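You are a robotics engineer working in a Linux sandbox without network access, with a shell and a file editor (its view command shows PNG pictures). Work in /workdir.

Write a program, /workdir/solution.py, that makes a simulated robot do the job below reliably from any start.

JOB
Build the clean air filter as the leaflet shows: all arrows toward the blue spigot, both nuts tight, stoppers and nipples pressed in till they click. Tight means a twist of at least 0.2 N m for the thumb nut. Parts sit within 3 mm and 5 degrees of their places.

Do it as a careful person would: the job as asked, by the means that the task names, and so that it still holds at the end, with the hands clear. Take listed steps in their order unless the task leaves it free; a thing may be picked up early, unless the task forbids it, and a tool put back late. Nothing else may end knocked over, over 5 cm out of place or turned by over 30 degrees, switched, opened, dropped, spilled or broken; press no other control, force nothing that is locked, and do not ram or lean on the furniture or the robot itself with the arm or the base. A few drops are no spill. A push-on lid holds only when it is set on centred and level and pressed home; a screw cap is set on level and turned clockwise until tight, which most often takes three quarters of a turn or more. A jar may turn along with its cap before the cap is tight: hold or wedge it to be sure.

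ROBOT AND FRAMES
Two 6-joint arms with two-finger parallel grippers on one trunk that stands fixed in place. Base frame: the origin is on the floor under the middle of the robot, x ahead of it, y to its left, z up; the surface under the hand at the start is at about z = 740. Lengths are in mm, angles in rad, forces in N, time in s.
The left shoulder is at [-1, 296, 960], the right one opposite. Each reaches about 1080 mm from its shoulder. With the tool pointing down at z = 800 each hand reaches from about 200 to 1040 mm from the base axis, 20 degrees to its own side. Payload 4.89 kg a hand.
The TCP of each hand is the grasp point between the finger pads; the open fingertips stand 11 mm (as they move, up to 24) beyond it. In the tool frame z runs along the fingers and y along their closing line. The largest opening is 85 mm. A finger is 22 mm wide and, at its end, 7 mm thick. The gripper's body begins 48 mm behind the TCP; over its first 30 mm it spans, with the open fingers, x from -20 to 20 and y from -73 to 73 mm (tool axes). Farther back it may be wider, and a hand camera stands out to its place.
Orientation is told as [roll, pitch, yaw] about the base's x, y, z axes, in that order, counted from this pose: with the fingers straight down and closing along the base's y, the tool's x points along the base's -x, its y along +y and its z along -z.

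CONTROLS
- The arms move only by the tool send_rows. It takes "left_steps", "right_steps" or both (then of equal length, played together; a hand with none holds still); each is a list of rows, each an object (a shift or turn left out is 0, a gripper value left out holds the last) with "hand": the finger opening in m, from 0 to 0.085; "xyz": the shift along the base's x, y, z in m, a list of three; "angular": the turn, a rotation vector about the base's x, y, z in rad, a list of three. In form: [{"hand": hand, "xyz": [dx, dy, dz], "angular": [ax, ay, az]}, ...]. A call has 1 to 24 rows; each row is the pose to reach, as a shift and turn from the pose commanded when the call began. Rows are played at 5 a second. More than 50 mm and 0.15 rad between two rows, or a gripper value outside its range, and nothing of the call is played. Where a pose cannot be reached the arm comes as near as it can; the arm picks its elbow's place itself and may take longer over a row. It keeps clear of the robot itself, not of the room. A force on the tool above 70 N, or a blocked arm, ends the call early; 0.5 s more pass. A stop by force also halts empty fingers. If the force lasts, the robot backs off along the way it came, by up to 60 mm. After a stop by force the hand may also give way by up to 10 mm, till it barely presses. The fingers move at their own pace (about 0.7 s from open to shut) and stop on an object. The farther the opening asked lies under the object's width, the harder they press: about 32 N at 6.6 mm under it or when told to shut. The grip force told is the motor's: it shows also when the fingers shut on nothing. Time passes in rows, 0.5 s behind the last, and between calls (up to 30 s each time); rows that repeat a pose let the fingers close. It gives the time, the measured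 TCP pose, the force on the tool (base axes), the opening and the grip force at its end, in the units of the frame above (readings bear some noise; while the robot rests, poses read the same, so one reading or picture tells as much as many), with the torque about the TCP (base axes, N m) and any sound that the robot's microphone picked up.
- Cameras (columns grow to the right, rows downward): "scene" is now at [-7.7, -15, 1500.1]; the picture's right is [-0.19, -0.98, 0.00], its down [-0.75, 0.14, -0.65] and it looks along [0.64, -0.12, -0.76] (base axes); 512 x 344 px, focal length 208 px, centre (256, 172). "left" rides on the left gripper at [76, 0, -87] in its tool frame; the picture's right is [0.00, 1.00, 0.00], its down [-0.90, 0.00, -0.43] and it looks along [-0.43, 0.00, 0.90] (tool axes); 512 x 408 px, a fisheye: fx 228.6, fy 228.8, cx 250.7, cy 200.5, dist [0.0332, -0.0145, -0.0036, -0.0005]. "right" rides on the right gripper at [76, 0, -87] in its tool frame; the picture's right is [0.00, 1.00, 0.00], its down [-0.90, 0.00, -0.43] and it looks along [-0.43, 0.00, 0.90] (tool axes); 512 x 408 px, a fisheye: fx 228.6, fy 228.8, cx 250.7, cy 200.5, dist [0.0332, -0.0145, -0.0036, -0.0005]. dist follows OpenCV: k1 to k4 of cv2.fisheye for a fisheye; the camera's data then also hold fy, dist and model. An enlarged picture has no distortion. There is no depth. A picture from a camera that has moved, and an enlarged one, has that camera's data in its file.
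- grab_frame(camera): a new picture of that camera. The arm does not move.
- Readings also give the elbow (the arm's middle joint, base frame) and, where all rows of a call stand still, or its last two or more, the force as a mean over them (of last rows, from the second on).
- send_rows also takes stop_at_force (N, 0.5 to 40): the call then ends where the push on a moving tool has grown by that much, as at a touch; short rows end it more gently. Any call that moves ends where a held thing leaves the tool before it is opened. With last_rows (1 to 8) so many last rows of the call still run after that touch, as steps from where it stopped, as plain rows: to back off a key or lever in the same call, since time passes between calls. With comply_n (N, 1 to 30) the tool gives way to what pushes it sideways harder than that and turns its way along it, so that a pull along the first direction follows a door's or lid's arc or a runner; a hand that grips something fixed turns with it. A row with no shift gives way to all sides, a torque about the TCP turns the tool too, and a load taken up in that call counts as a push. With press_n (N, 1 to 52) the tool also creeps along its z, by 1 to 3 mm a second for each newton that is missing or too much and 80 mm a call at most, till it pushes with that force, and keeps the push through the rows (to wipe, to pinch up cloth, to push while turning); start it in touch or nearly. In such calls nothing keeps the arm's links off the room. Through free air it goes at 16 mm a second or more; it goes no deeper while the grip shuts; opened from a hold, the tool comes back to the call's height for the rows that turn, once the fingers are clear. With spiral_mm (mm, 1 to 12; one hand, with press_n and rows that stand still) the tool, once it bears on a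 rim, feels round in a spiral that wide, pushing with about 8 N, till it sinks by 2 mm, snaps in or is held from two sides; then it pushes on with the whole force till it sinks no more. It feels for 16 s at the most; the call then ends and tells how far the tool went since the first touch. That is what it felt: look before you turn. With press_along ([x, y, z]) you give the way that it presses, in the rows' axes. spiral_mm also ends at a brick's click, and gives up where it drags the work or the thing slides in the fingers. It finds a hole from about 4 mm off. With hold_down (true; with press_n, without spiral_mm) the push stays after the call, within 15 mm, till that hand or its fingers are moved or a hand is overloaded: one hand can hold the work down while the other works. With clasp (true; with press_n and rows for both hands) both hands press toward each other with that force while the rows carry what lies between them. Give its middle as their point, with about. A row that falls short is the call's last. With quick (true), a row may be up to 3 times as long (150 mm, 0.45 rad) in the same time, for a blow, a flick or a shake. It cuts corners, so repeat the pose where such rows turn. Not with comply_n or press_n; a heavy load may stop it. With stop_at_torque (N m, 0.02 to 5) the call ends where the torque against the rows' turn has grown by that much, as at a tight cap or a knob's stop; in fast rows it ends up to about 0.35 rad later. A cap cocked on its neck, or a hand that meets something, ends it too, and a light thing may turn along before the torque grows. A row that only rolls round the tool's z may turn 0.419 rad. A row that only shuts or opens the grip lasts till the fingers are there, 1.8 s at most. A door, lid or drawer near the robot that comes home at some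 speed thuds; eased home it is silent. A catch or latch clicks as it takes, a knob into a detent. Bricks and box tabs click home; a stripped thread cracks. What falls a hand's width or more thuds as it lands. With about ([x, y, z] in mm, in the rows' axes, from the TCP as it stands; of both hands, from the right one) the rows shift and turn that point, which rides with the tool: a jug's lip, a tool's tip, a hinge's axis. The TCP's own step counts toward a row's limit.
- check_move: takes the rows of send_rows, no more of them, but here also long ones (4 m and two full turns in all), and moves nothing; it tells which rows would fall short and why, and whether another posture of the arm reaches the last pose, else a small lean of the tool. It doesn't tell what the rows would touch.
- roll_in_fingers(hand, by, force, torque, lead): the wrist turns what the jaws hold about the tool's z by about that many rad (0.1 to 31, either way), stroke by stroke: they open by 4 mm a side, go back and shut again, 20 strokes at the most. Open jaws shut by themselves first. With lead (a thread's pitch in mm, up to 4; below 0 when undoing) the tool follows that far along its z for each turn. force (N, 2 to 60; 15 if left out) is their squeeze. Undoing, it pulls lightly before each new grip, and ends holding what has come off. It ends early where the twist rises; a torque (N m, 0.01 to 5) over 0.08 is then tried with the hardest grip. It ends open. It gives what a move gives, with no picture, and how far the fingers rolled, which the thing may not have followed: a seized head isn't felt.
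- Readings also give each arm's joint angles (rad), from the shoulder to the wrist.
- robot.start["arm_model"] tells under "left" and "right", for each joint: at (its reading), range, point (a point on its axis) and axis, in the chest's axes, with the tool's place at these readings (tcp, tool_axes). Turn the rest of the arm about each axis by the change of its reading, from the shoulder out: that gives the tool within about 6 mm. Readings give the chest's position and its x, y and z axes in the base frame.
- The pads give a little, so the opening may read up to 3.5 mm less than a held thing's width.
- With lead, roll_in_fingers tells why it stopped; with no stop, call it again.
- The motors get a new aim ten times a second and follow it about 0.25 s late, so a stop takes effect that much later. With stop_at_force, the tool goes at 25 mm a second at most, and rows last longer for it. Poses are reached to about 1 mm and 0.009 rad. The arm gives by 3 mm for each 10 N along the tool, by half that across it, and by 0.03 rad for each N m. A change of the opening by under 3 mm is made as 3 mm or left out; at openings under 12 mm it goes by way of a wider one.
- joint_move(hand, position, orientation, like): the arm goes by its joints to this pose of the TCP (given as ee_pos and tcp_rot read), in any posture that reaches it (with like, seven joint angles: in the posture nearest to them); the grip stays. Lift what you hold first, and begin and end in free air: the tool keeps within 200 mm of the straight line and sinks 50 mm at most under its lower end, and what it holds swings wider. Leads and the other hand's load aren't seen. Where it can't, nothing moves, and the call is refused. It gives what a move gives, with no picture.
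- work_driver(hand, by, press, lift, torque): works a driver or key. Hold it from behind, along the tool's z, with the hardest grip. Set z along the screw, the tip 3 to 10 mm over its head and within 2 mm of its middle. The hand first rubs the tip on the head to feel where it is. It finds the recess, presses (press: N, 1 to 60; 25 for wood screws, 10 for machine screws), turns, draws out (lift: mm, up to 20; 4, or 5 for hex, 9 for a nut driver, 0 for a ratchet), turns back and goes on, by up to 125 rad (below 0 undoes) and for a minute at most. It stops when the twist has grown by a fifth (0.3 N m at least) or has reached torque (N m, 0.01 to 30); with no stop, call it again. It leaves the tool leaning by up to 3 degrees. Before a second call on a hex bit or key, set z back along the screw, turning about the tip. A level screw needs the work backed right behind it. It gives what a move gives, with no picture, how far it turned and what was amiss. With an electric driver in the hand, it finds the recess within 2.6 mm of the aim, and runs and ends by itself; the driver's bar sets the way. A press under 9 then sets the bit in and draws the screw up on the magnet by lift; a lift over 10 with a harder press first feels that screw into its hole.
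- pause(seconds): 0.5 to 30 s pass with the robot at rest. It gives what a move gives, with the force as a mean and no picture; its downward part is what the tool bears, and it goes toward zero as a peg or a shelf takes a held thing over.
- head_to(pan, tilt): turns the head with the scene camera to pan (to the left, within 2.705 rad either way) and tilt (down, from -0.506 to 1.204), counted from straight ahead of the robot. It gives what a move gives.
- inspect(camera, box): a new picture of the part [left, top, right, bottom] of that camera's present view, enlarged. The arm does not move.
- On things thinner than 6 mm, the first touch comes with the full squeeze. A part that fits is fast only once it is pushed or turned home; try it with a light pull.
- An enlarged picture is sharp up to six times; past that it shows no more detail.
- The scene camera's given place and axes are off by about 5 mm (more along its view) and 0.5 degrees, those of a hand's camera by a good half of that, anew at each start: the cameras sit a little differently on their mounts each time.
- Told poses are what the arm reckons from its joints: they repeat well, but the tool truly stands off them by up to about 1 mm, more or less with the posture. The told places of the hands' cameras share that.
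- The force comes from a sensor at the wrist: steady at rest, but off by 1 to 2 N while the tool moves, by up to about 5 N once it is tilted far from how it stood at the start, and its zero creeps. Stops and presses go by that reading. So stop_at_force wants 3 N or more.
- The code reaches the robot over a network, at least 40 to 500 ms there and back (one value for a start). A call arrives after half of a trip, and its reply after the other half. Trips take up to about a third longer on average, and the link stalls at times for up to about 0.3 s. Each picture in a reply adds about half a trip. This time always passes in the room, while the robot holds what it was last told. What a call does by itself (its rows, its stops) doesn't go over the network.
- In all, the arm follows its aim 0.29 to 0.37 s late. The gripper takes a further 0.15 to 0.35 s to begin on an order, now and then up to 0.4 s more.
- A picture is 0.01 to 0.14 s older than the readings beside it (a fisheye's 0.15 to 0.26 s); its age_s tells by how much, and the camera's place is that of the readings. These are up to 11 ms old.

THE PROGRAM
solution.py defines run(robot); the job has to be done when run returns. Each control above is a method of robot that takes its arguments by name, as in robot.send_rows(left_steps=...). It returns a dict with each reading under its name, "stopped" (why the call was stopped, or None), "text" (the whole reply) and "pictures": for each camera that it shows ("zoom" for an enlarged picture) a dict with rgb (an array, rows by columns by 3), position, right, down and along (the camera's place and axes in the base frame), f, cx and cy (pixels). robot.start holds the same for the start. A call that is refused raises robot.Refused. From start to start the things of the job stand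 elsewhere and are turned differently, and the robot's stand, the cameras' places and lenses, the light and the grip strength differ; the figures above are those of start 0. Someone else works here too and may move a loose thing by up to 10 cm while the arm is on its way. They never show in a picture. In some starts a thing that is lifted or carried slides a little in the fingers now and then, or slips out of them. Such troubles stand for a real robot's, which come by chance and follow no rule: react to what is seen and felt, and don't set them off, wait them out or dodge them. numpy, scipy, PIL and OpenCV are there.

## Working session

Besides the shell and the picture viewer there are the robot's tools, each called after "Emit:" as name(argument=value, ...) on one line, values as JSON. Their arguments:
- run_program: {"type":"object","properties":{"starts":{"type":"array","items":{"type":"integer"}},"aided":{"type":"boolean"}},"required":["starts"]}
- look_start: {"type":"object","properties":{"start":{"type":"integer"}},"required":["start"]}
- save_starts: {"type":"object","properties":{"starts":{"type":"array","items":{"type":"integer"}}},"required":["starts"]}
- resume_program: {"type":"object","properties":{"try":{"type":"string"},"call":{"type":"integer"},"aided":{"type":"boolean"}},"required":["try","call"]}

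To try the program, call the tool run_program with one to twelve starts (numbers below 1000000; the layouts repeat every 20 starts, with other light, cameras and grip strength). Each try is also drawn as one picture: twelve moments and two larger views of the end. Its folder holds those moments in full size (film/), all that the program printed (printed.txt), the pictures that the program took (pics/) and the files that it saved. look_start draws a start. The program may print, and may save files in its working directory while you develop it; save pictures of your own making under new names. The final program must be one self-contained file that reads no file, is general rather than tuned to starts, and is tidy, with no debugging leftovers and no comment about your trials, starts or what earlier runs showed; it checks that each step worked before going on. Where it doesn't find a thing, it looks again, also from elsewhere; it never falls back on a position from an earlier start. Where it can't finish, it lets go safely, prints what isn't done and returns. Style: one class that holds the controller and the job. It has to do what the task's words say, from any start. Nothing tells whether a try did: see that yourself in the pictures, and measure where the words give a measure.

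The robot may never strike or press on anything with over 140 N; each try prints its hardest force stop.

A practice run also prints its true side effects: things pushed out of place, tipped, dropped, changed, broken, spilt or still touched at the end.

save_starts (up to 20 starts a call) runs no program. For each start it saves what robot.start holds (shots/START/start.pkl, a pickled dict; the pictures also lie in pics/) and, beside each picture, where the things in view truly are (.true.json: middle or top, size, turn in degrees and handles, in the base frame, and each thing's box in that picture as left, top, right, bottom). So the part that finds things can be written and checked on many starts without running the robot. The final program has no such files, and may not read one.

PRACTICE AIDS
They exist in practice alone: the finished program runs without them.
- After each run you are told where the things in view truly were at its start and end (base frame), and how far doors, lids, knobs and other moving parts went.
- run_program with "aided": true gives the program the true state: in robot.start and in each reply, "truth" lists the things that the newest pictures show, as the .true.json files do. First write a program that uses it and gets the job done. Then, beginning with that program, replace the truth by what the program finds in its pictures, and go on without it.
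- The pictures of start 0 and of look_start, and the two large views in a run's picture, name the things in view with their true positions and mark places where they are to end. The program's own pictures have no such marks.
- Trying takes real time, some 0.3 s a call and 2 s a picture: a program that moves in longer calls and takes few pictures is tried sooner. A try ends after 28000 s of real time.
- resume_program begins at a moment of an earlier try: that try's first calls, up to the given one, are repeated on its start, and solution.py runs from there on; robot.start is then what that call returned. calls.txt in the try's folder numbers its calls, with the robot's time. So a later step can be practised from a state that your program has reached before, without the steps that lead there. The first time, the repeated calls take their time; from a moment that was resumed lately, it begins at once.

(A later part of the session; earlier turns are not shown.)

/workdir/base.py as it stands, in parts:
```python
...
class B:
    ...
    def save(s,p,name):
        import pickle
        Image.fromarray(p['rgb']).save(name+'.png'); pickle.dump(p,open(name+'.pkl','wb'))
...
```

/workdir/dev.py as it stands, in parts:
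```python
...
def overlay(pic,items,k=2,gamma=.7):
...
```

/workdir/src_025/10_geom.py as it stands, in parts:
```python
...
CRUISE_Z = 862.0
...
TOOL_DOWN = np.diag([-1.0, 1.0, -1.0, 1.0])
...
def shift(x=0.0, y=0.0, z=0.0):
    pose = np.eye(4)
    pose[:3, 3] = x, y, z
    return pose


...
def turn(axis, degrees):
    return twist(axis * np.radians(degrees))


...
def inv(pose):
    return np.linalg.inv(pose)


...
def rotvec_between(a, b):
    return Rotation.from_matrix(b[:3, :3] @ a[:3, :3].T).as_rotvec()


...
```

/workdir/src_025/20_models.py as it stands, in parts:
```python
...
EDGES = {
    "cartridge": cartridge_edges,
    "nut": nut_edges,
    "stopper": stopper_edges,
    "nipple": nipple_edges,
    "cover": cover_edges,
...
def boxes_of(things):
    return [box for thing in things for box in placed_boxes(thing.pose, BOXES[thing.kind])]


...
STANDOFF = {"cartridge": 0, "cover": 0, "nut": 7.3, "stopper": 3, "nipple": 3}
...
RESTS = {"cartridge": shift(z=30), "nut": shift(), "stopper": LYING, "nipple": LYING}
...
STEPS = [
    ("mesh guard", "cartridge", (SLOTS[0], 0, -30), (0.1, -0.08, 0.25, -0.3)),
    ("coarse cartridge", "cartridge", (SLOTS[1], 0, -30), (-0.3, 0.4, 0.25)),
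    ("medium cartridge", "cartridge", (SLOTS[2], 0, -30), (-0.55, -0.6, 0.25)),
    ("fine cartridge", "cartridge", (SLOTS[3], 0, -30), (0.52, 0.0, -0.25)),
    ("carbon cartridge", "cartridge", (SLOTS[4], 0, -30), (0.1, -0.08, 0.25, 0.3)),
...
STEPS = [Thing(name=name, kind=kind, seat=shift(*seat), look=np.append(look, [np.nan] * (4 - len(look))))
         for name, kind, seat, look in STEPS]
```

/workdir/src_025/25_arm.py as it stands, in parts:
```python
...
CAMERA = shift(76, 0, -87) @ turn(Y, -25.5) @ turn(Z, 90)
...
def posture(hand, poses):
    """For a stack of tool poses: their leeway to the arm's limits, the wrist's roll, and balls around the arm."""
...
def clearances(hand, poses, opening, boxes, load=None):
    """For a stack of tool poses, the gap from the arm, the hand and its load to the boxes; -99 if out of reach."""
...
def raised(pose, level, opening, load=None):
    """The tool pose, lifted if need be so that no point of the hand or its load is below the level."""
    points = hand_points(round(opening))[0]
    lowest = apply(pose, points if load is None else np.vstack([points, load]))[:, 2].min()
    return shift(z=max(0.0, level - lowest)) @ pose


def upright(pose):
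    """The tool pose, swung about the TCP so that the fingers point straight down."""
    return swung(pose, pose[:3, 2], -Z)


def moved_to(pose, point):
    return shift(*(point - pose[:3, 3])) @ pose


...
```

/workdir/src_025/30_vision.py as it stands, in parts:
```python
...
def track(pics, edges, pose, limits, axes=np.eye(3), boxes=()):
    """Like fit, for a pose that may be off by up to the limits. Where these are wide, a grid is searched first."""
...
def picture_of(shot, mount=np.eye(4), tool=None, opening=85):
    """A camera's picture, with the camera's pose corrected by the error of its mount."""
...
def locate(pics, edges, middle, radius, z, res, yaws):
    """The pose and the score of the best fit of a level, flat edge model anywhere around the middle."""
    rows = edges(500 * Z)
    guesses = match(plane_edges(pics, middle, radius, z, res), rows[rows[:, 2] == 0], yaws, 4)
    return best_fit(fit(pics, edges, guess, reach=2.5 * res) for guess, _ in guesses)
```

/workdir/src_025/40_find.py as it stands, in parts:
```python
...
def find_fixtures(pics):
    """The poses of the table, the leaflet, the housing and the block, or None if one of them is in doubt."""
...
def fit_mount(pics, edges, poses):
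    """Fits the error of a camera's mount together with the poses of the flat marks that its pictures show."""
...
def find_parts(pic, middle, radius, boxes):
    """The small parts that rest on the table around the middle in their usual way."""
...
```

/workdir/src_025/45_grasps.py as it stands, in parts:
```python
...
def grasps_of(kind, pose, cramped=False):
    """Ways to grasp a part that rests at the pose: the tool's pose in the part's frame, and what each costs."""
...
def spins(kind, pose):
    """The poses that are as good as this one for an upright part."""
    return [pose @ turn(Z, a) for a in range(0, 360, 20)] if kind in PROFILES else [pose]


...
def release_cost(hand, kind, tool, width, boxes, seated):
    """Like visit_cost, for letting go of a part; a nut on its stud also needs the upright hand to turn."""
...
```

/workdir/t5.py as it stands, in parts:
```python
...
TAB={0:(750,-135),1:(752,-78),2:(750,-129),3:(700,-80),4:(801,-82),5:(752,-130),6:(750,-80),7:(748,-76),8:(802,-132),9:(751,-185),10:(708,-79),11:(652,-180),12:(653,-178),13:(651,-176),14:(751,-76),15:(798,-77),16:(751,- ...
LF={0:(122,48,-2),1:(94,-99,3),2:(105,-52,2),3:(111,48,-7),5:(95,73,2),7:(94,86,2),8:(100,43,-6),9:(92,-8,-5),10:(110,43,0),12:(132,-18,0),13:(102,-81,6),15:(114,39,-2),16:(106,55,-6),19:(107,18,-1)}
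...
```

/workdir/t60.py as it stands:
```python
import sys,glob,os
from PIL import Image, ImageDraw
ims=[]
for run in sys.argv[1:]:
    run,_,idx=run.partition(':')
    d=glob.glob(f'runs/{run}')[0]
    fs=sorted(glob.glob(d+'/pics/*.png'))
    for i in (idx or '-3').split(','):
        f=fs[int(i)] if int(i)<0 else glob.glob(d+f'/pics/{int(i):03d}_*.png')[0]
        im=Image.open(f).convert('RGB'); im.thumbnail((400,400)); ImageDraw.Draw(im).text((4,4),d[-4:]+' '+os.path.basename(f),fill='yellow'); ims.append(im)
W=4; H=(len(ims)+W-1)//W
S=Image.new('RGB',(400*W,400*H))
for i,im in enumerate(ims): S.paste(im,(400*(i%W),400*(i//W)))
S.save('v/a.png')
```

View /workdir/v/b.png

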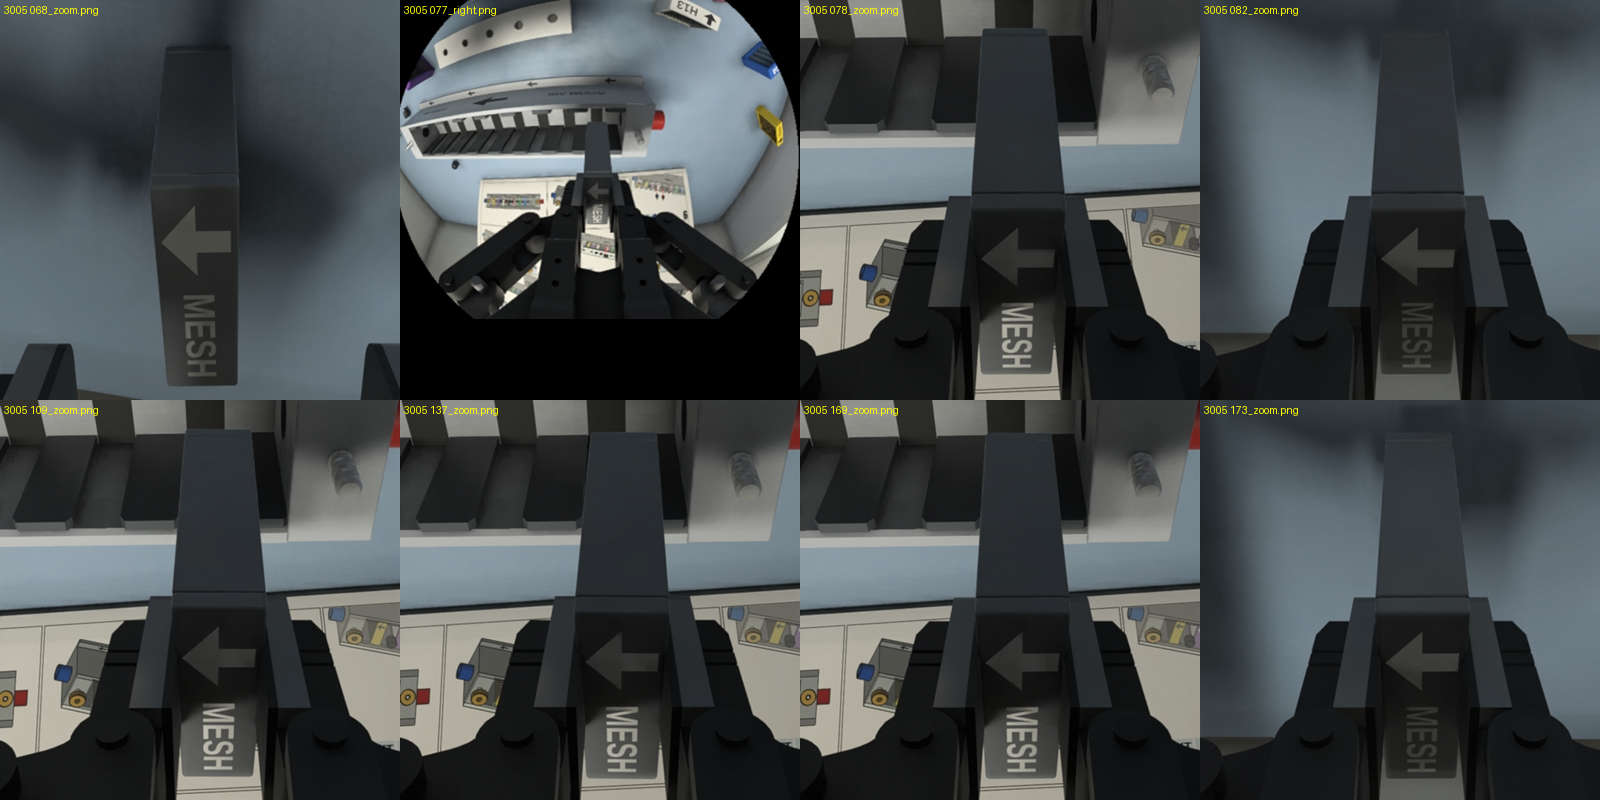

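View /workdir/v/a.png

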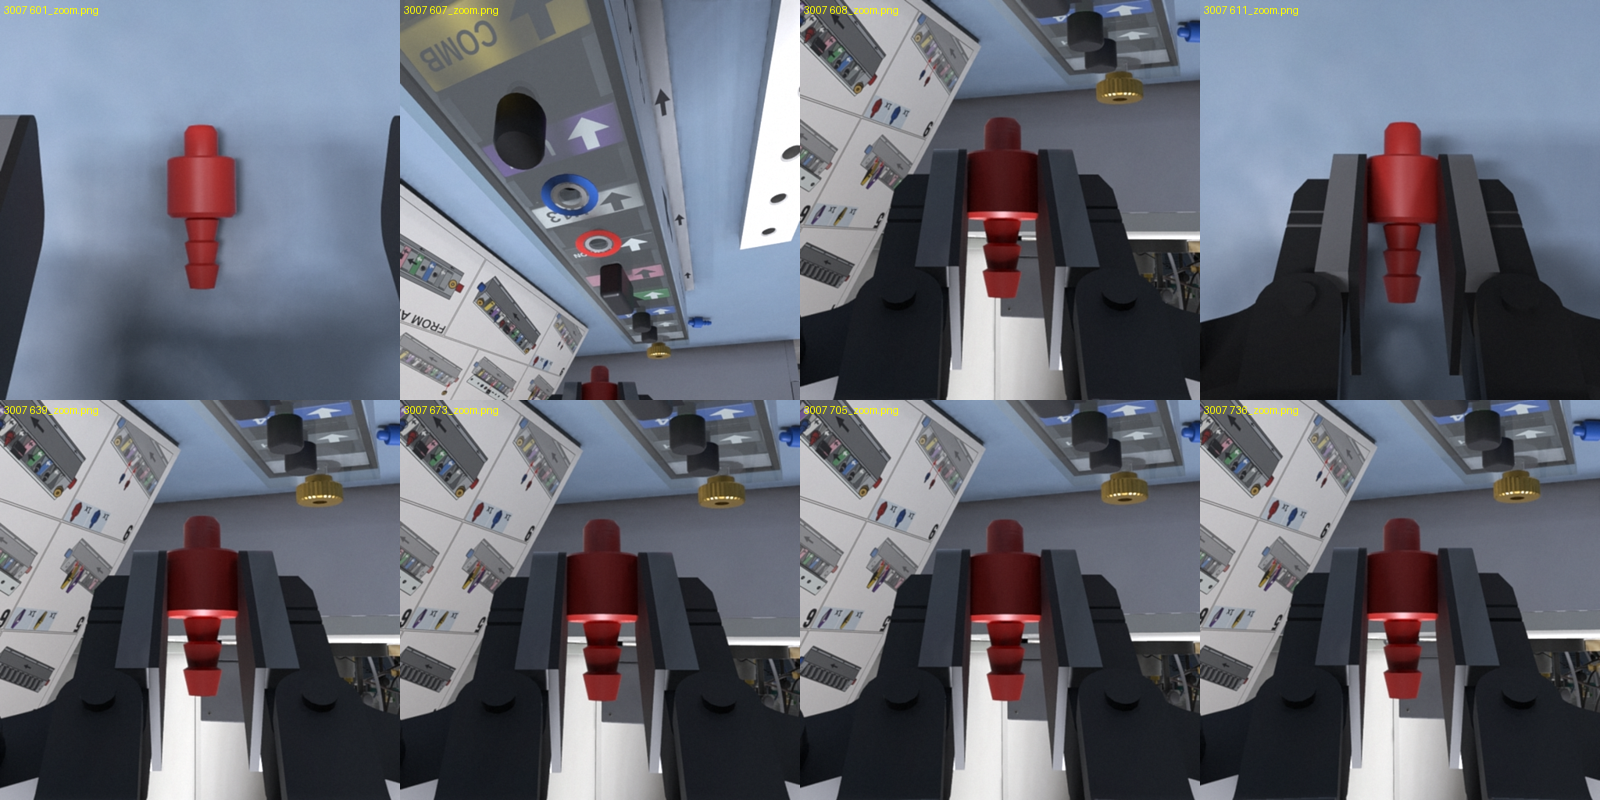

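```bash
cd /workdir; cat > t71.py <<'E'
from dev import *
from t5 import TAB,LF
def load(f,opening):
    p={k:(np.array(v) if isinstance(v,list) else v) for k,v in json.load(open(f+'.json')).items()}; p['rgb']=np.array(Image.open(f+'.png').convert('RGB'))
    tool=picture_of(p).pose@inv(CAMERA); return picture_of(p,tool=tool,opening=opening),tool
if __name__=='__main__':
  ims=[]
  rest=shift(0,0,740)@RESTS['cartridge']
  gs=[g for g in grasps_of('cartridge',rest) if g.width==16 and g.cost==0]
  for n in (78,82,109,137,169,173):
    pic,tool=load(f'runs/025_start3005/pics/{n:03d}_zoom',15)
    out=[]
    for g in gs:
        pose=tool@inv(g.pose); sight=(tool@turn(Y,-35))[:3,:3]
        f,s=track([pic],EDGES['cartridge'],pose,(10,1.5,12,2,16,2),sight); f2,s2=track([pic],EDGES['cartridge'],pose,(10,1.5,12,2,4,2),sight)
        out.append((s,s2,f,f2,pose))
    s,s2,f,f2,pose=max(out,key=lambda o:o[0]); print(n,round(s,2),round(s2,2),(inv(tool)@f2-inv(tool)@pose)[:3,3],np.degrees(rotvec_between(pose,f2)))
    ims.append(cv2.resize(overlay(pic,[('cartridge',f2)],1,.5),(520,520)))
  Image.fromarray(np.vstack([np.hstack(ims[:3]),np.hstack(ims[3:])])).save('v/b.png')
  # nipple
  tab=shift(*TAB[7],740); lf=LF[7]; H=shift(700,-80,808)@turn(Z,-90)
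  things=[Thing(kind='table',pose=tab),Thing(kind='leaflet',pose=tab@shift(lf[0],lf[1],4)@turn(Z,lf[2])@turn(Y,29)),Thing(kind='block',pose=tab@shift(-157,0,16)@turn(Z,90)),Thing(kind='housing',pose=H)]
  things+=[Thing(kind=s.kind,pose=H@s.seat) for s in STEPS[:14]]
  boxes=boxes_of(things); st=STEPS[14]; seat=H@st.seat
  for n in (608,639,673,705):
    pic,tool=load(f'runs/025_start3007/pics/{n:03d}_zoom',14)
    print(n,'tool',tool[:3,3],tool[:3,2],tool[:3,0])
    rest=shift(0,0,740)@RESTS['nipple']; sight=(tool@turn(Y,-35))[:3,:3]
    out=[]
    for g in grasps_of('nipple',rest):
        if g.width==16 and g.opening==30 and (tool@inv(g.pose))[2,2]>0.995:
            pose=tool@inv(g.pose); f,s=track([pic],EDGES['nipple'],pose,(6,4.5,1.5,4,12,4),sight); out.append((s,f,pose,g))
    for s,f,pose,g in sorted(out,key=lambda o:-o[0])[:2]:
        tgt=moved_to(upright(pose@TOOL_DOWN)@inv(TOOL_DOWN),seat[:3,3]); grip=inv(tool)@f
        print('  ',round(s,2),g.cost,(inv(tool)@f-inv(tool)@pose)[:3,3],np.degrees(rotvec_between(pose,f)))
        for gr in (inv(g.pose),grip):
            goal=shift(z=3.5+STANDOFF['nipple'])@tgt@inv(gr)
            col=np.array([goal,*(shift(z=z)@goal for z in (6,18,35,60)),raised(shift(z=70)@goal,CRUISE_Z,20)])
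            print('     ',clearances('right',col,20,boxes),posture('right',col)[0],'spins',np.array([release_cost('right','nipple',shift(z=3.5+STANDOFF['nipple'])@t@inv(gr),12.5,boxes,True) for t in spins('nipple',tgt)]).round(1))
E
python t71.py; grep -n "STANDOFF\|ENTRY" src/20_models.py
```

```text
78 0.87 0.42 [-2.27  0.31 -6.4 ] [-1.54  0.26 -0.6 ]
82 0.86 0.36 [1.96 0.61 2.24] [ 3.38  1.02 -0.36]
109 0.87 0.33 [ 4.01  0.61 -2.97] [-0.57  1.37 -0.82]
137 0.83 0.39 [6.25 0.9  2.49] [ 0.31  3.84 -0.73]
169 0.87 0.35 [ 3.68  0.52 -3.57] [-1.2   1.62 -0.62]
173 0.89 0.45 [-2.02  0.38 -8.81] [ 0.72  1.31 -0.59]
608 tool [ 687.63 -154.09  918.94] [ 0.27  0.72 -0.64] [-0.22 -0.6  -0.77]
   0.64 3.6666666666666665 [-0.31  3.27 -0.38] [-0.09  0.99 -0.  ]
      [ 4.07  9.94 18.45 29.34 48.6  57.55] [0.17 0.17 0.17 0.17 0.17 0.17] spins [2.3 inf 2.6 3.  6.1 inf inf inf inf inf inf inf inf inf inf 6.1 5.3 2.5]
      [ 2.51  8.51 17.97 28.81 47.89 56.82] [0.17 0.17 0.17 0.17 0.17 0.17] spins [2.3 inf 2.6 3.1 inf inf inf inf inf inf inf inf inf inf inf 6.3 2.8 2.2]
   0.63 5.666666666666666 [-2.25  3.28 -1.48] [ 6.39 -1.33  0.11]
      [ 6.12 11.97 20.98 31.82 51.1  60.01] [0.17 0.17 0.17 0.17 0.17 0.17] spins [2.3 inf 2.6 2.7 4.5 inf inf inf inf inf inf inf inf inf inf 5.5 3.7 2.2]
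      [ 4.63 10.47 18.24 30.5  49.78 58.57] [0.25 0.25 0.25 0.25 0.25 0.25] spins [2.3 2.5 2.6 3.5 inf inf inf inf inf inf inf inf inf inf inf 5.8 3.1 2.2]
639 tool [ 688.09 -154.16  918.98] [ 0.26  0.72 -0.64] [-0.22 -0.61 -0.76]
   0.62 3.6666666666666665 [ 0.19  3.16 -0.06] [-0.96  0.73 -0.  ]
      [ 4.05  9.93 18.46 29.35 48.6  57.56] [0.17 0.17 0.17 0.17 0.17 0.17] spins [2.3 inf 2.6 3.  6.1 inf inf inf inf inf inf inf inf inf inf 6.1 5.3 2.5]
      [ 1.11  7.11 18.14 28.27 48.4  57.37] [0.16 0.16 0.16 0.16 0.16 0.16] spins [2.3 inf 2.6 2.7 inf inf inf inf inf inf inf inf inf inf inf 5.6 2.7 2.2]
   0.61 5.071858067649076 [4.07 3.18 2.85] [10.38 -3.43  0.08]
      [-0.88  5.12 16.84 30.11 47.96 56.06] [0.17 0.17 0.17 0.17 0.17 0.17] spins [inf inf inf inf inf inf inf inf inf inf inf inf inf inf inf inf inf inf]
      [ 6.6  12.6  21.03 34.22 53.84 62.37] [0.31 0.31 0.31 0.31 0.31 0.31] spins [2.3 2.5 2.6 2.7 5.  inf inf inf inf inf inf inf inf inf inf 2.7 2.1 2.2]
673 tool [ 688.62 -153.94  919.6 ] [ 0.27  0.72 -0.64] [-0.22 -0.61 -0.76]
   0.64 5.666666666666666 [-2.24  3.21 -1.42] [ 8.18 -2.34  0.14]
      [ 6.19 12.01 20.97 31.8  51.09 60.  ] [0.17 0.17 0.17 0.17 0.17 0.17] spins [2.3 inf 2.6 2.7 4.4 inf inf inf inf inf inf inf inf inf inf 5.5 3.7 2.2]
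      [ 5.08 10.   18.02 30.68 50.2  59.01] [0.28 0.28 0.28 0.28 0.28 0.28] spins [2.3 2.5 2.6 4.  inf inf inf inf inf inf inf inf inf inf inf 5.6 3.4 2.5]
   0.61 3.6666666666666665 [-0.3   3.15 -0.32] [1.13 0.08 0.02]
      [ 4.15  9.98 18.43 29.32 48.59 57.55] [0.17 0.17 0.17 0.17 0.17 0.17] spins [2.3 inf 2.6 3.  6.1 inf inf inf inf inf inf inf inf inf inf 6.1 5.4 2.5]
      [ 4.1  10.1  17.84 29.07 48.22 57.16] [0.18 0.18 0.18 0.18 0.18 0.18] spins [2.3 inf 2.6 3.4 inf inf inf inf inf inf inf inf inf inf inf 6.  3.  2.2]
705 tool [ 688.36 -154.46  919.51] [ 0.26  0.72 -0.64] [-0.23 -0.6  -0.76]
   0.64 5.071858067649076 [3.12 3.12 2.17] [10.57 -3.86 -0.01]
      [-0.88  5.12 17.01 30.68 47.92 56.02] [0.17 0.17 0.17 0.17 0.17 0.17] spins [inf inf inf inf inf inf inf inf inf inf inf inf inf inf inf inf inf inf]
      [ 5.62 11.62 20.3  33.57 53.17 61.64] [0.32 0.32 0.32 0.32 0.32 0.32] spins [2.3 2.5 2.6 2.7 6.2 inf inf inf inf inf inf inf inf inf inf 3.3 2.1 2.2]
   0.63 5.07185806764908 [3.11 3.12 2.17] [10.75 -3.94 -0.01]
      [-0.88  5.12 17.01 30.68 47.92 56.02] [0.17 0.17 0.17 0.17 0.17 0.17] spins [inf inf inf inf inf inf inf inf inf inf inf inf inf inf inf inf inf inf]
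      [ 5.66 11.66 20.27 33.57 53.21 61.68] [0.32 0.32 0.32 0.32 0.32 0.32] spins [2.3 2.5 2.6 2.7 6.2 inf inf inf inf inf inf inf inf inf inf 3.3 2.1 2.2]
155:STANDOFF = {"cartridge": 0, "cover": 0, "nut": 7.3, "stopper": 3, "nipple": 3}
156:ENTRY = {"cartridge": 60, "cover": 17, "nut": 2, "stopper": 5, "nipple": 5}
```

View /workdir/v/b.png

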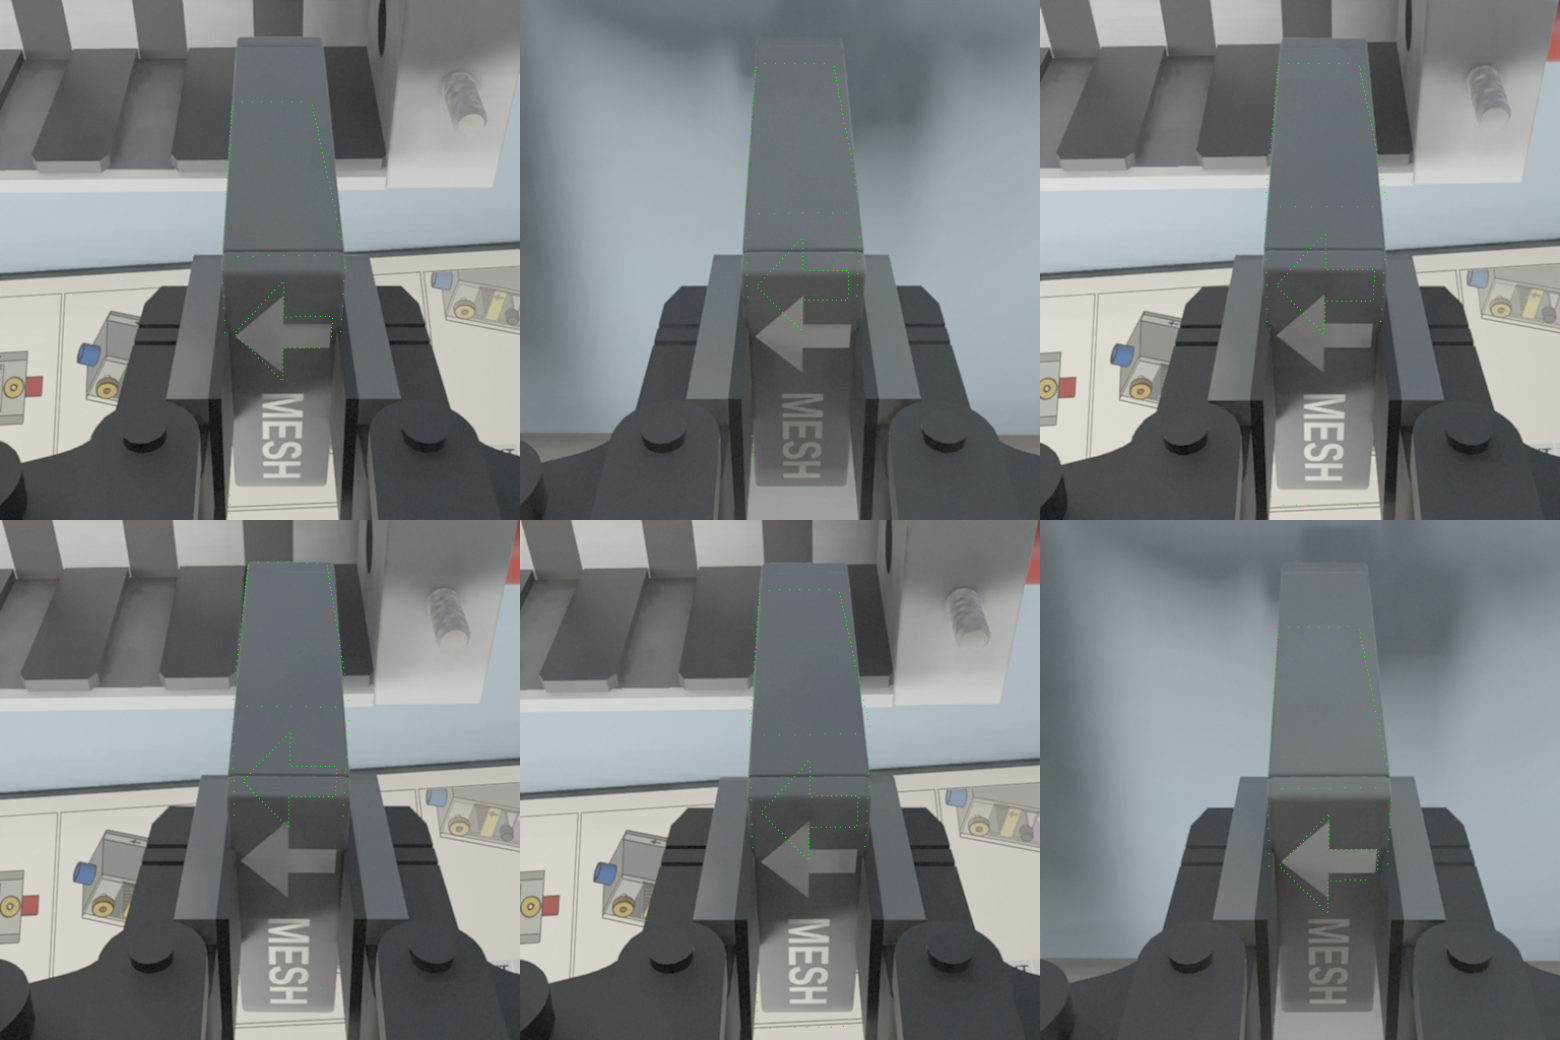

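```bash
cd /workdir; ls runs/025_start3005/pics | grep png | head -22 | tr '\n' ' '; echo; ls runs/025_start3007/pics | grep png | head -22 | tr '\n' ' '; echo
cat > t72.py <<'E'
from t71 import *
def calib(run,hand,H,B):
    fs=[f[:-4] for f in sorted(glob.glob(f'runs/{run}/pics/*_{hand}.png'))]
    fs=[f for f in fs if int(f.split('/')[-1][:3])<41][-5:]; print([f[-9:] for f in fs])
    pics=[load(f,85)[0] for f in fs]
    B,s=locate(pics,EDGES['block'],B,120,756,2.5,np.arange(0,180,2))
    e,poses,score=fit_mount(pics,[EDGES['housing'],EDGES['block']],[H,B]); print(run,hand,'score',round(score,2),e[:3,3],np.degrees(rotvec_between(np.eye(4),e)),poses[0][:3,3],poses[1][:3,3])
    return e,poses
def loadm(f,opening,e):
    pic,tool=load(f,opening); pic.pose=pic.pose@e; return pic,tool
if __name__=='__main__':
  e,_=calib('025_start3005','right',shift(707,-141,808)@turn(Z,-92),(595,-130))
  rest=shift(0,0,740)@RESTS['cartridge']; ims=[]
  gs=[g for g in grasps_of('cartridge',rest) if g.width==16 and g.opening==30]
  for n in (78,82,109,137):
    pic,tool=loadm(f'runs/025_start3005/pics/{n:03d}_zoom',15,e); print(n,'tool',tool[:3,3],tool[:3,2])
    for g in gs:
        pose=tool@inv(g.pose); sight=(tool@turn(Y,-35))[:3,:3]
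        if pose[2,2]<0.995: continue
        f,s=track([pic],EDGES['cartridge'],pose,(10,1.5,12,2,16,2),sight); f2,s2=track([pic],EDGES['cartridge'],pose,(10,1.5,12,2,4,2),sight)
        print('   ',round(g.cost,1),round(s,2),round(s2,2),(inv(tool)@f-inv(tool)@pose)[:3,3],np.degrees(rotvec_between(pose,f)))
  e,poses=calib('025_start3007','right',shift(700,-80,808)@turn(Z,-90),(591,-76))
  tab=shift(*TAB[7],740); lf=LF[7]; H=shift(700,-80,808)@turn(Z,-90)
  things=[Thing(kind='table',pose=tab),Thing(kind='leaflet',pose=tab@shift(lf[0],lf[1],4)@turn(Z,lf[2])@turn(Y,29)),Thing(kind='block',pose=poses[1]),Thing(kind='housing',pose=H)]
  things+=[Thing(kind=s.kind,pose=H@s.seat) for s in STEPS[:14]]
  boxes=boxes_of(things); st=STEPS[14]; seat=H@st.seat
  for n in (608,639,673,705):
    pic,tool=loadm(f'runs/025_start3007/pics/{n:03d}_zoom',14,e)
    rest=shift(0,0,740)@RESTS['nipple']; sight=(tool@turn(Y,-35))[:3,:3]
    for g in grasps_of('nipple',rest):
        if g.width==16 and g.opening==30 and (tool@inv(g.pose))[2,2]>0.9995:
            pose=tool@inv(g.pose); f,s=track([pic],EDGES['nipple'],pose,(6,4.5,1.5,4,12,4),sight)
            tgt=moved_to(upright(pose@TOOL_DOWN)@inv(TOOL_DOWN),seat[:3,3]); grip=inv(tool)@f
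            goal=shift(z=3.5+STANDOFF['nipple'])@tgt@inv(grip)
            col=np.array([goal,*(shift(z=z)@goal for z in (6,18,35,60)),raised(shift(z=70)@goal,CRUISE_Z,20)])
            print(n,round(s,2),round(g.cost,1),(inv(tool)@f-inv(tool)@pose)[:3,3],np.degrees(rotvec_between(pose,f)),clearances('right',col,20,boxes),posture('right',col)[0].min().round(2))
E
python t72.py
```

```text
000_left.png 000_right.png 000_scene.png 001_left.png 002_right.png 005_left.png 006_right.png 011_left.png 014_left.png 016_left.png 019_left.png 021_left.png 027_right.png 029_right.png 032_right.png 034_right.png 037_right.png 039_right.png 042_zoom.png 045_zoom.png 048_zoom.png 051_zoom.png 
000_left.png 000_right.png 000_scene.png 001_left.png 002_right.png 006_left.png 007_right.png 011_left.png 014_left.png 017_left.png 020_left.png 022_left.png 028_right.png 030_right.png 033_right.png 036_right.png 038_right.png 041_right.png 044_zoom.png 047_zoom.png 050_zoom.png 053_zoom.png 
['029_right', '032_right', '034_right', '037_right', '039_right']
025_start3005 right score 0.9 [-1.17  1.44  4.03] [ 0.09  0.01 -0.09] [ 706.87 -140.19  808.  ] [ 591.92 -129.8   755.96]
78 tool [701.96  -6.8  905.22] [ 0.26 -0.01 -0.97]
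    1.0 0.85 0.85 [-2.4  -0.03  0.72] [-0.18  1.08  0.04]
    1.0 0.5 0.55 [-1.83 -0.14  1.02] [-0.02 -2.42 -0.1 ]
82 tool [ 798.65 -458.51  838.62] [-0.   -0.27 -0.96]
    1.0 0.84 0.85 [-2.43  0.01  0.78] [1.09 0.09 0.06]
    1.0 0.51 0.52 [-2.33 -0.06  1.58] [-2.66 -0.23 -0.13]
109 tool [703.14  -1.99 905.67] [ 0.25 -0.02 -0.97]
    1.0 0.72 0.85 [-3.27  0.05 -0.72] [-0.14 -2.23  0.02]
    1.0 0.51 0.56 [-2.32 -0.04  1.33] [ 0.09 -3.05 -0.23]
137 tool [702.37  -1.71 906.13] [ 0.26 -0.01 -0.97]
    1.0 0.87 0.87 [-3.23  0.25  0.28] [0.78 0.47 0.21]
    1.0 0.5 0.5 [-1.91 -0.34  2.41] [ 0.82 -0.78 -1.09]
['028_right', '030_right', '033_right', '036_right', '038_right']
025_start3007 right score 0.9 [-1.77  0.27  3.03] [ 0.13 -0.34 -0.07] [700.97 -79.83 808.02] [593.21 -79.86 756.04]
608 0.33 2.7 [-1.64 -3.62 -1.14] [-11.07   5.02  -0.19] [-5.62 -3.44 -2.92 -0.21 21.77 35.65] 0.05
608 0.74 3.7 [0.08 0.65 0.41] [-2.35  1.49 -0.03] [-1.53  3.59 15.49 27.33 47.66 56.79] 0.14
608 0.76 5.7 [-1.17  0.67 -1.05] [-1.07  1.06 -0.01] [ 1.31  7.04 18.94 30.08 49.4  58.24] 0.16
608 0.63 5.1 [4.62 0.69 2.9 ] [ 6.26 -1.6   0.08] [ 5.83 11.83 21.93 34.27 53.01 61.54] 0.25
608 0.58 5.7 [3.74 0.71 2.24] [ 1.94 -0.04  0.03] [ 4.82 10.82 22.82 34.09 52.17 60.65] 0.19
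608 0.63 5.1 [4.58 0.7  2.91] [ 5.31 -1.25  0.07] [ 5.57 11.57 22.14 34.27 52.81 61.33] 0.24
608 0.66 5.7 [3.67 0.68 2.28] [ 8.41 -2.41  0.11] [ 6.42 12.42 21.61 34.38 53.58 62.13] 0.28
639 0.33 2.7 [-7.03 -4.04 -4.94] [-11.24   4.68  -0.1 ] [-3.99 -5.54 -2.74  0.06 15.16 35.67] 0.05
639 0.74 3.7 [0.59 0.55 0.77] [-2.17  0.89 -0.01] [-0.63  5.   16.92 28.35 48.97 58.14] 0.14
639 0.76 5.7 [-0.65  0.58 -0.69] [-0.91  0.48  0.  ] [ 2.59  8.41 20.32 31.04 50.07 58.94] 0.16
639 0.65 5.1 [5.16 0.65 3.31] [ 8.57 -2.82  0.06] [ 7.2  13.2  21.93 34.75 54.06 62.66] 0.28
639 0.39 5.7 [-0.14  0.5  -0.19] [ 1.58 -0.84  0.01] [ 0.4   6.4  18.4  31.78 49.15 57.32] 0.19
639 0.65 5.1 [5.16 0.65 3.31] [ 8.55 -2.82  0.06] [ 7.2  13.2  21.94 34.75 54.06 62.66] 0.28
639 0.39 5.7 [-0.12  0.49 -0.19] [ 1.41 -0.82  0.01] [ 0.36  6.36 18.36 31.78 49.12 57.29] 0.19
673 0.38 2.7 [-2.73 -3.67 -1.9 ] [-12.07   5.2   -0.22] [-4.86 -3.68 -2.82 -0.15 18.05 35.61] 0.04
673 0.75 3.7 [0.3  0.53 0.37] [-1.98  0.88 -0.02] [-0.43  5.06 16.94 28.56 48.75 57.71] 0.15
673 0.73 5.7 [-0.97  0.55 -1.11] [-0.76  0.46  0.  ] [ 2.59  8.34 19.9  30.63 49.56 58.42] 0.16
673 0.59 5.1 [4.54 0.6  3.  ] [ 4.85 -1.59  0.06] [ 5.66 11.66 22.35 34.38 52.9  61.41] 0.23
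673 0.35 5.7 [-0.8   0.52 -0.63] [ 1.1  -0.54  0.01] [-0.48  5.52 17.52 31.26 48.42 56.54] 0.18
673 0.59 5.1 [4.53 0.62 2.98] [ 4.93 -1.55  0.06] [ 5.65 11.65 22.31 34.37 52.89 61.4 ] 0.23
673 0.52 5.7 [3.73 0.63 2.3 ] [ 1.2  -0.2   0.03] [ 4.82 10.82 22.82 34.13 52.14 60.63] 0.18
705 0.25 2.7 [-0.93  0.65 -0.47] [-9.24  3.31  0.04] [-5.45 -3.94 -2.2   3.01 24.01 34.08] 0.07
705 0.76 3.7 [-0.27  0.53  0.11] [-2.33  0.77  0.01] [-0.73  3.83 15.59 27.95 48.05 57.13] 0.14
705 0.76 5.7 [-1.5   0.55 -1.39] [-1.18  0.38  0.01] [ 1.45  6.92 18.72 30.34 49.08 57.92] 0.16
705 0.67 5.1 [4.1  0.59 2.72] [ 9.22 -3.38 -0.02] [ 6.32 12.32 21.13 34.12 53.51 62.05] 0.3
705 0.59 5.7 [3.26 0.7  2.  ] [ 0.86 -0.14 -0.01] [ 4.2  10.2  22.2  33.8  51.66 60.11] 0.18
705 0.66 5.1 [4.1  0.6  2.72] [ 9.3  -3.41 -0.01] [ 6.34 12.34 21.12 34.12 53.53 62.07] 0.3
705 0.56 5.7 [3.29 0.64 1.96] [ 1.63 -0.56  0.01] [ 4.44 10.44 22.44 33.85 51.84 60.3 ] 0.19
```

```bash
cd /workdir; cat > t73.py <<'E'
from t72 import *
R='runs/025_start3005/pics/'
P=lambda n,h:load(R+f'{n:03d}_{h}',85)[0]
fx=find_fixtures([P(1,'left'),P(2,'right'),P(5,'left'),P(6,'right')])
for k,v in fx.items(): print(k,v[:3,3],v[:3,0])
poses=[fx['housing'],fx['block']]
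for h,ns in (('left',(11,14,16,19,21)),('right',(27,29,32,34,37))):
    e,poses,score=fit_mount([P(n,h) for n in ns],[EDGES['housing'],EDGES['block']],poses); print(h,'score',round(score,2),e[:3,3],np.degrees(rotvec_between(np.eye(4),e)),poses[0][:3,3],poses[1][:3,3])
ims=[]
for a,b,c in ((68,78,None),(101,109,None),(130,137,None),(161,169,None)):
    pic,tool=loadm(R+f'{a:03d}_zoom',50,e); print('hover',tool[:3,3],tool[:3,2])
    ps=find_parts(pic,tool[:3,3],80,[]) if False else None
    pic,tool=loadm(R+f'{b:03d}_zoom',15,e)
    rest=shift(0,0,740)@RESTS['cartridge']
    for g in [g for g in grasps_of('cartridge',rest) if g.width==16 and g.opening==30]:
        pose=tool@inv(g.pose); sight=(tool@turn(Y,-35))[:3,:3]
        if pose[2,2]<0.995: continue
        f,s=track([pic],EDGES['cartridge'],pose,(10,1.5,12,2,16,2),sight); f2,s2=track([pic],EDGES['cartridge'],pose,(10,1.5,12,2,4,2),sight)
        print('   ',round(g.cost,1),round(s,2),round(s2,2),(inv(tool)@f-inv(tool)@pose)[:3,3],np.degrees(rotvec_between(pose,f)),pose[:3,3],pose[:3,0])
print(poses[0]@STEPS[0].seat)
E
python t73.py; python t60.py 025_start3005:42,45,48,51,54,58,62,66,90,93,95,97; sed -n 25,52p runs/025_start3005/calls.txt | tr '\n' ';'
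```

```text
table [ 749.02 -122.97  740.  ] [1. 0. 0.]
housing [ 704.05 -137.6   808.  ] [-0.04 -1.    0.  ]
block [ 592.08 -127.25  756.  ] [0. 1. 0.]
leaflet [845.59 -51.19 744.  ] [ 0.87  0.05 -0.48]
left score 0.75 [1.07 0.59 1.13] [-0.1  -0.36  0.34] [ 703.08 -140.14  808.06] [ 593.43 -129.58  756.  ]
right score 0.74 [ 5.03 -1.07  2.03] [-0.28 -1.11  0.31] [ 705.33 -140.06  808.1 ] [ 591.34 -127.54  755.94]
hover [ 826.4  -517.06  843.79] [ 0.07 -0.26 -0.96]
    1.0 0.18 0.18 [-0.31 -0.21 -0.18] [ 0.18  0.61 -0.12] [705.76  -7.   870.72] [-0.05 -1.    0.  ]
    1.0 0.26 0.26 [-0.21  0.39 -0.05] [-0.4  -0.15  0.15] [705.76  -7.   870.72] [ 0.05  1.   -0.  ]
hover [ 799.37 -457.83  842.89] [-0.   -0.27 -0.96]
    1.0 0.42 0.19 [-18.5    0.68  13.44] [ 1.99 14.92 -1.44] [706.84  -2.27 871.16] [-0.06 -1.    0.  ]
    1.0 0.39 0.38 [-20.03   0.69   9.23] [ 1.8  15.3  -1.59] [706.84  -2.27 871.16] [ 0.06  1.   -0.  ]
hover [ 798.71 -457.78  842.61] [-0.   -0.27 -0.96]
    1.0 0.22 0.21 [-0.99 -0.15 -0.73] [ 0.16  0.17 -0.09] [706.17  -1.8  871.64] [-0.05 -1.   -0.  ]
    1.0 0.4 0.36 [-19.59   1.07   7.96] [ 0.88 14.89 -0.66] [706.17  -1.8  871.64] [0.05 1.   0.  ]
hover [ 802.93 -457.25  842.78] [-0.   -0.26 -0.97]
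    1.0 0.2 0.2 [-0.49 -0.14 -1.2 ] [ 0.11  0.24 -0.04] [707.65  -2.05 870.24] [-0.06 -1.   -0.  ]
    1.0 0.45 0.29 [-19.9    1.17   8.21] [ 0.87 14.73 -0.74] [707.65  -2.05 870.24] [0.06 1.   0.  ]
[[ -0.05   1.     0.   712.32]
 [ -1.    -0.05   0.    -7.24]
 [  0.     0.     1.   778.1 ]
 [  0.     0.     0.     1.  ]]
25 53.9 s grab_frame;26 58.3 s send_rows;27 58.5 s grab_frame;28 61.6 s send_rows;29 61.8 s grab_frame;30 66.0 s send_rows;31 66.2 s grab_frame;32 73.7 s send_rows;33 73.9 s inspect;34 80.5 s send_rows;35 80.7 s inspect;36 87.1 s send_rows;37 87.3 s inspect;38 93.5 s send_rows;39 93.7 s inspect;40 100.4 s send_rows;41 100.6 s inspect;42 108.2 s send_rows;43 112.4 s send_rows;44 112.6 s inspect;45 121.2 s send_rows;46 125.6 s send_rows;47 125.8 s inspect;48 135.8 s send_rows;49 137.2 s send_rows;50 137.4 s inspect;51 140.3 s send_rows;52 140.5 s inspect;
```

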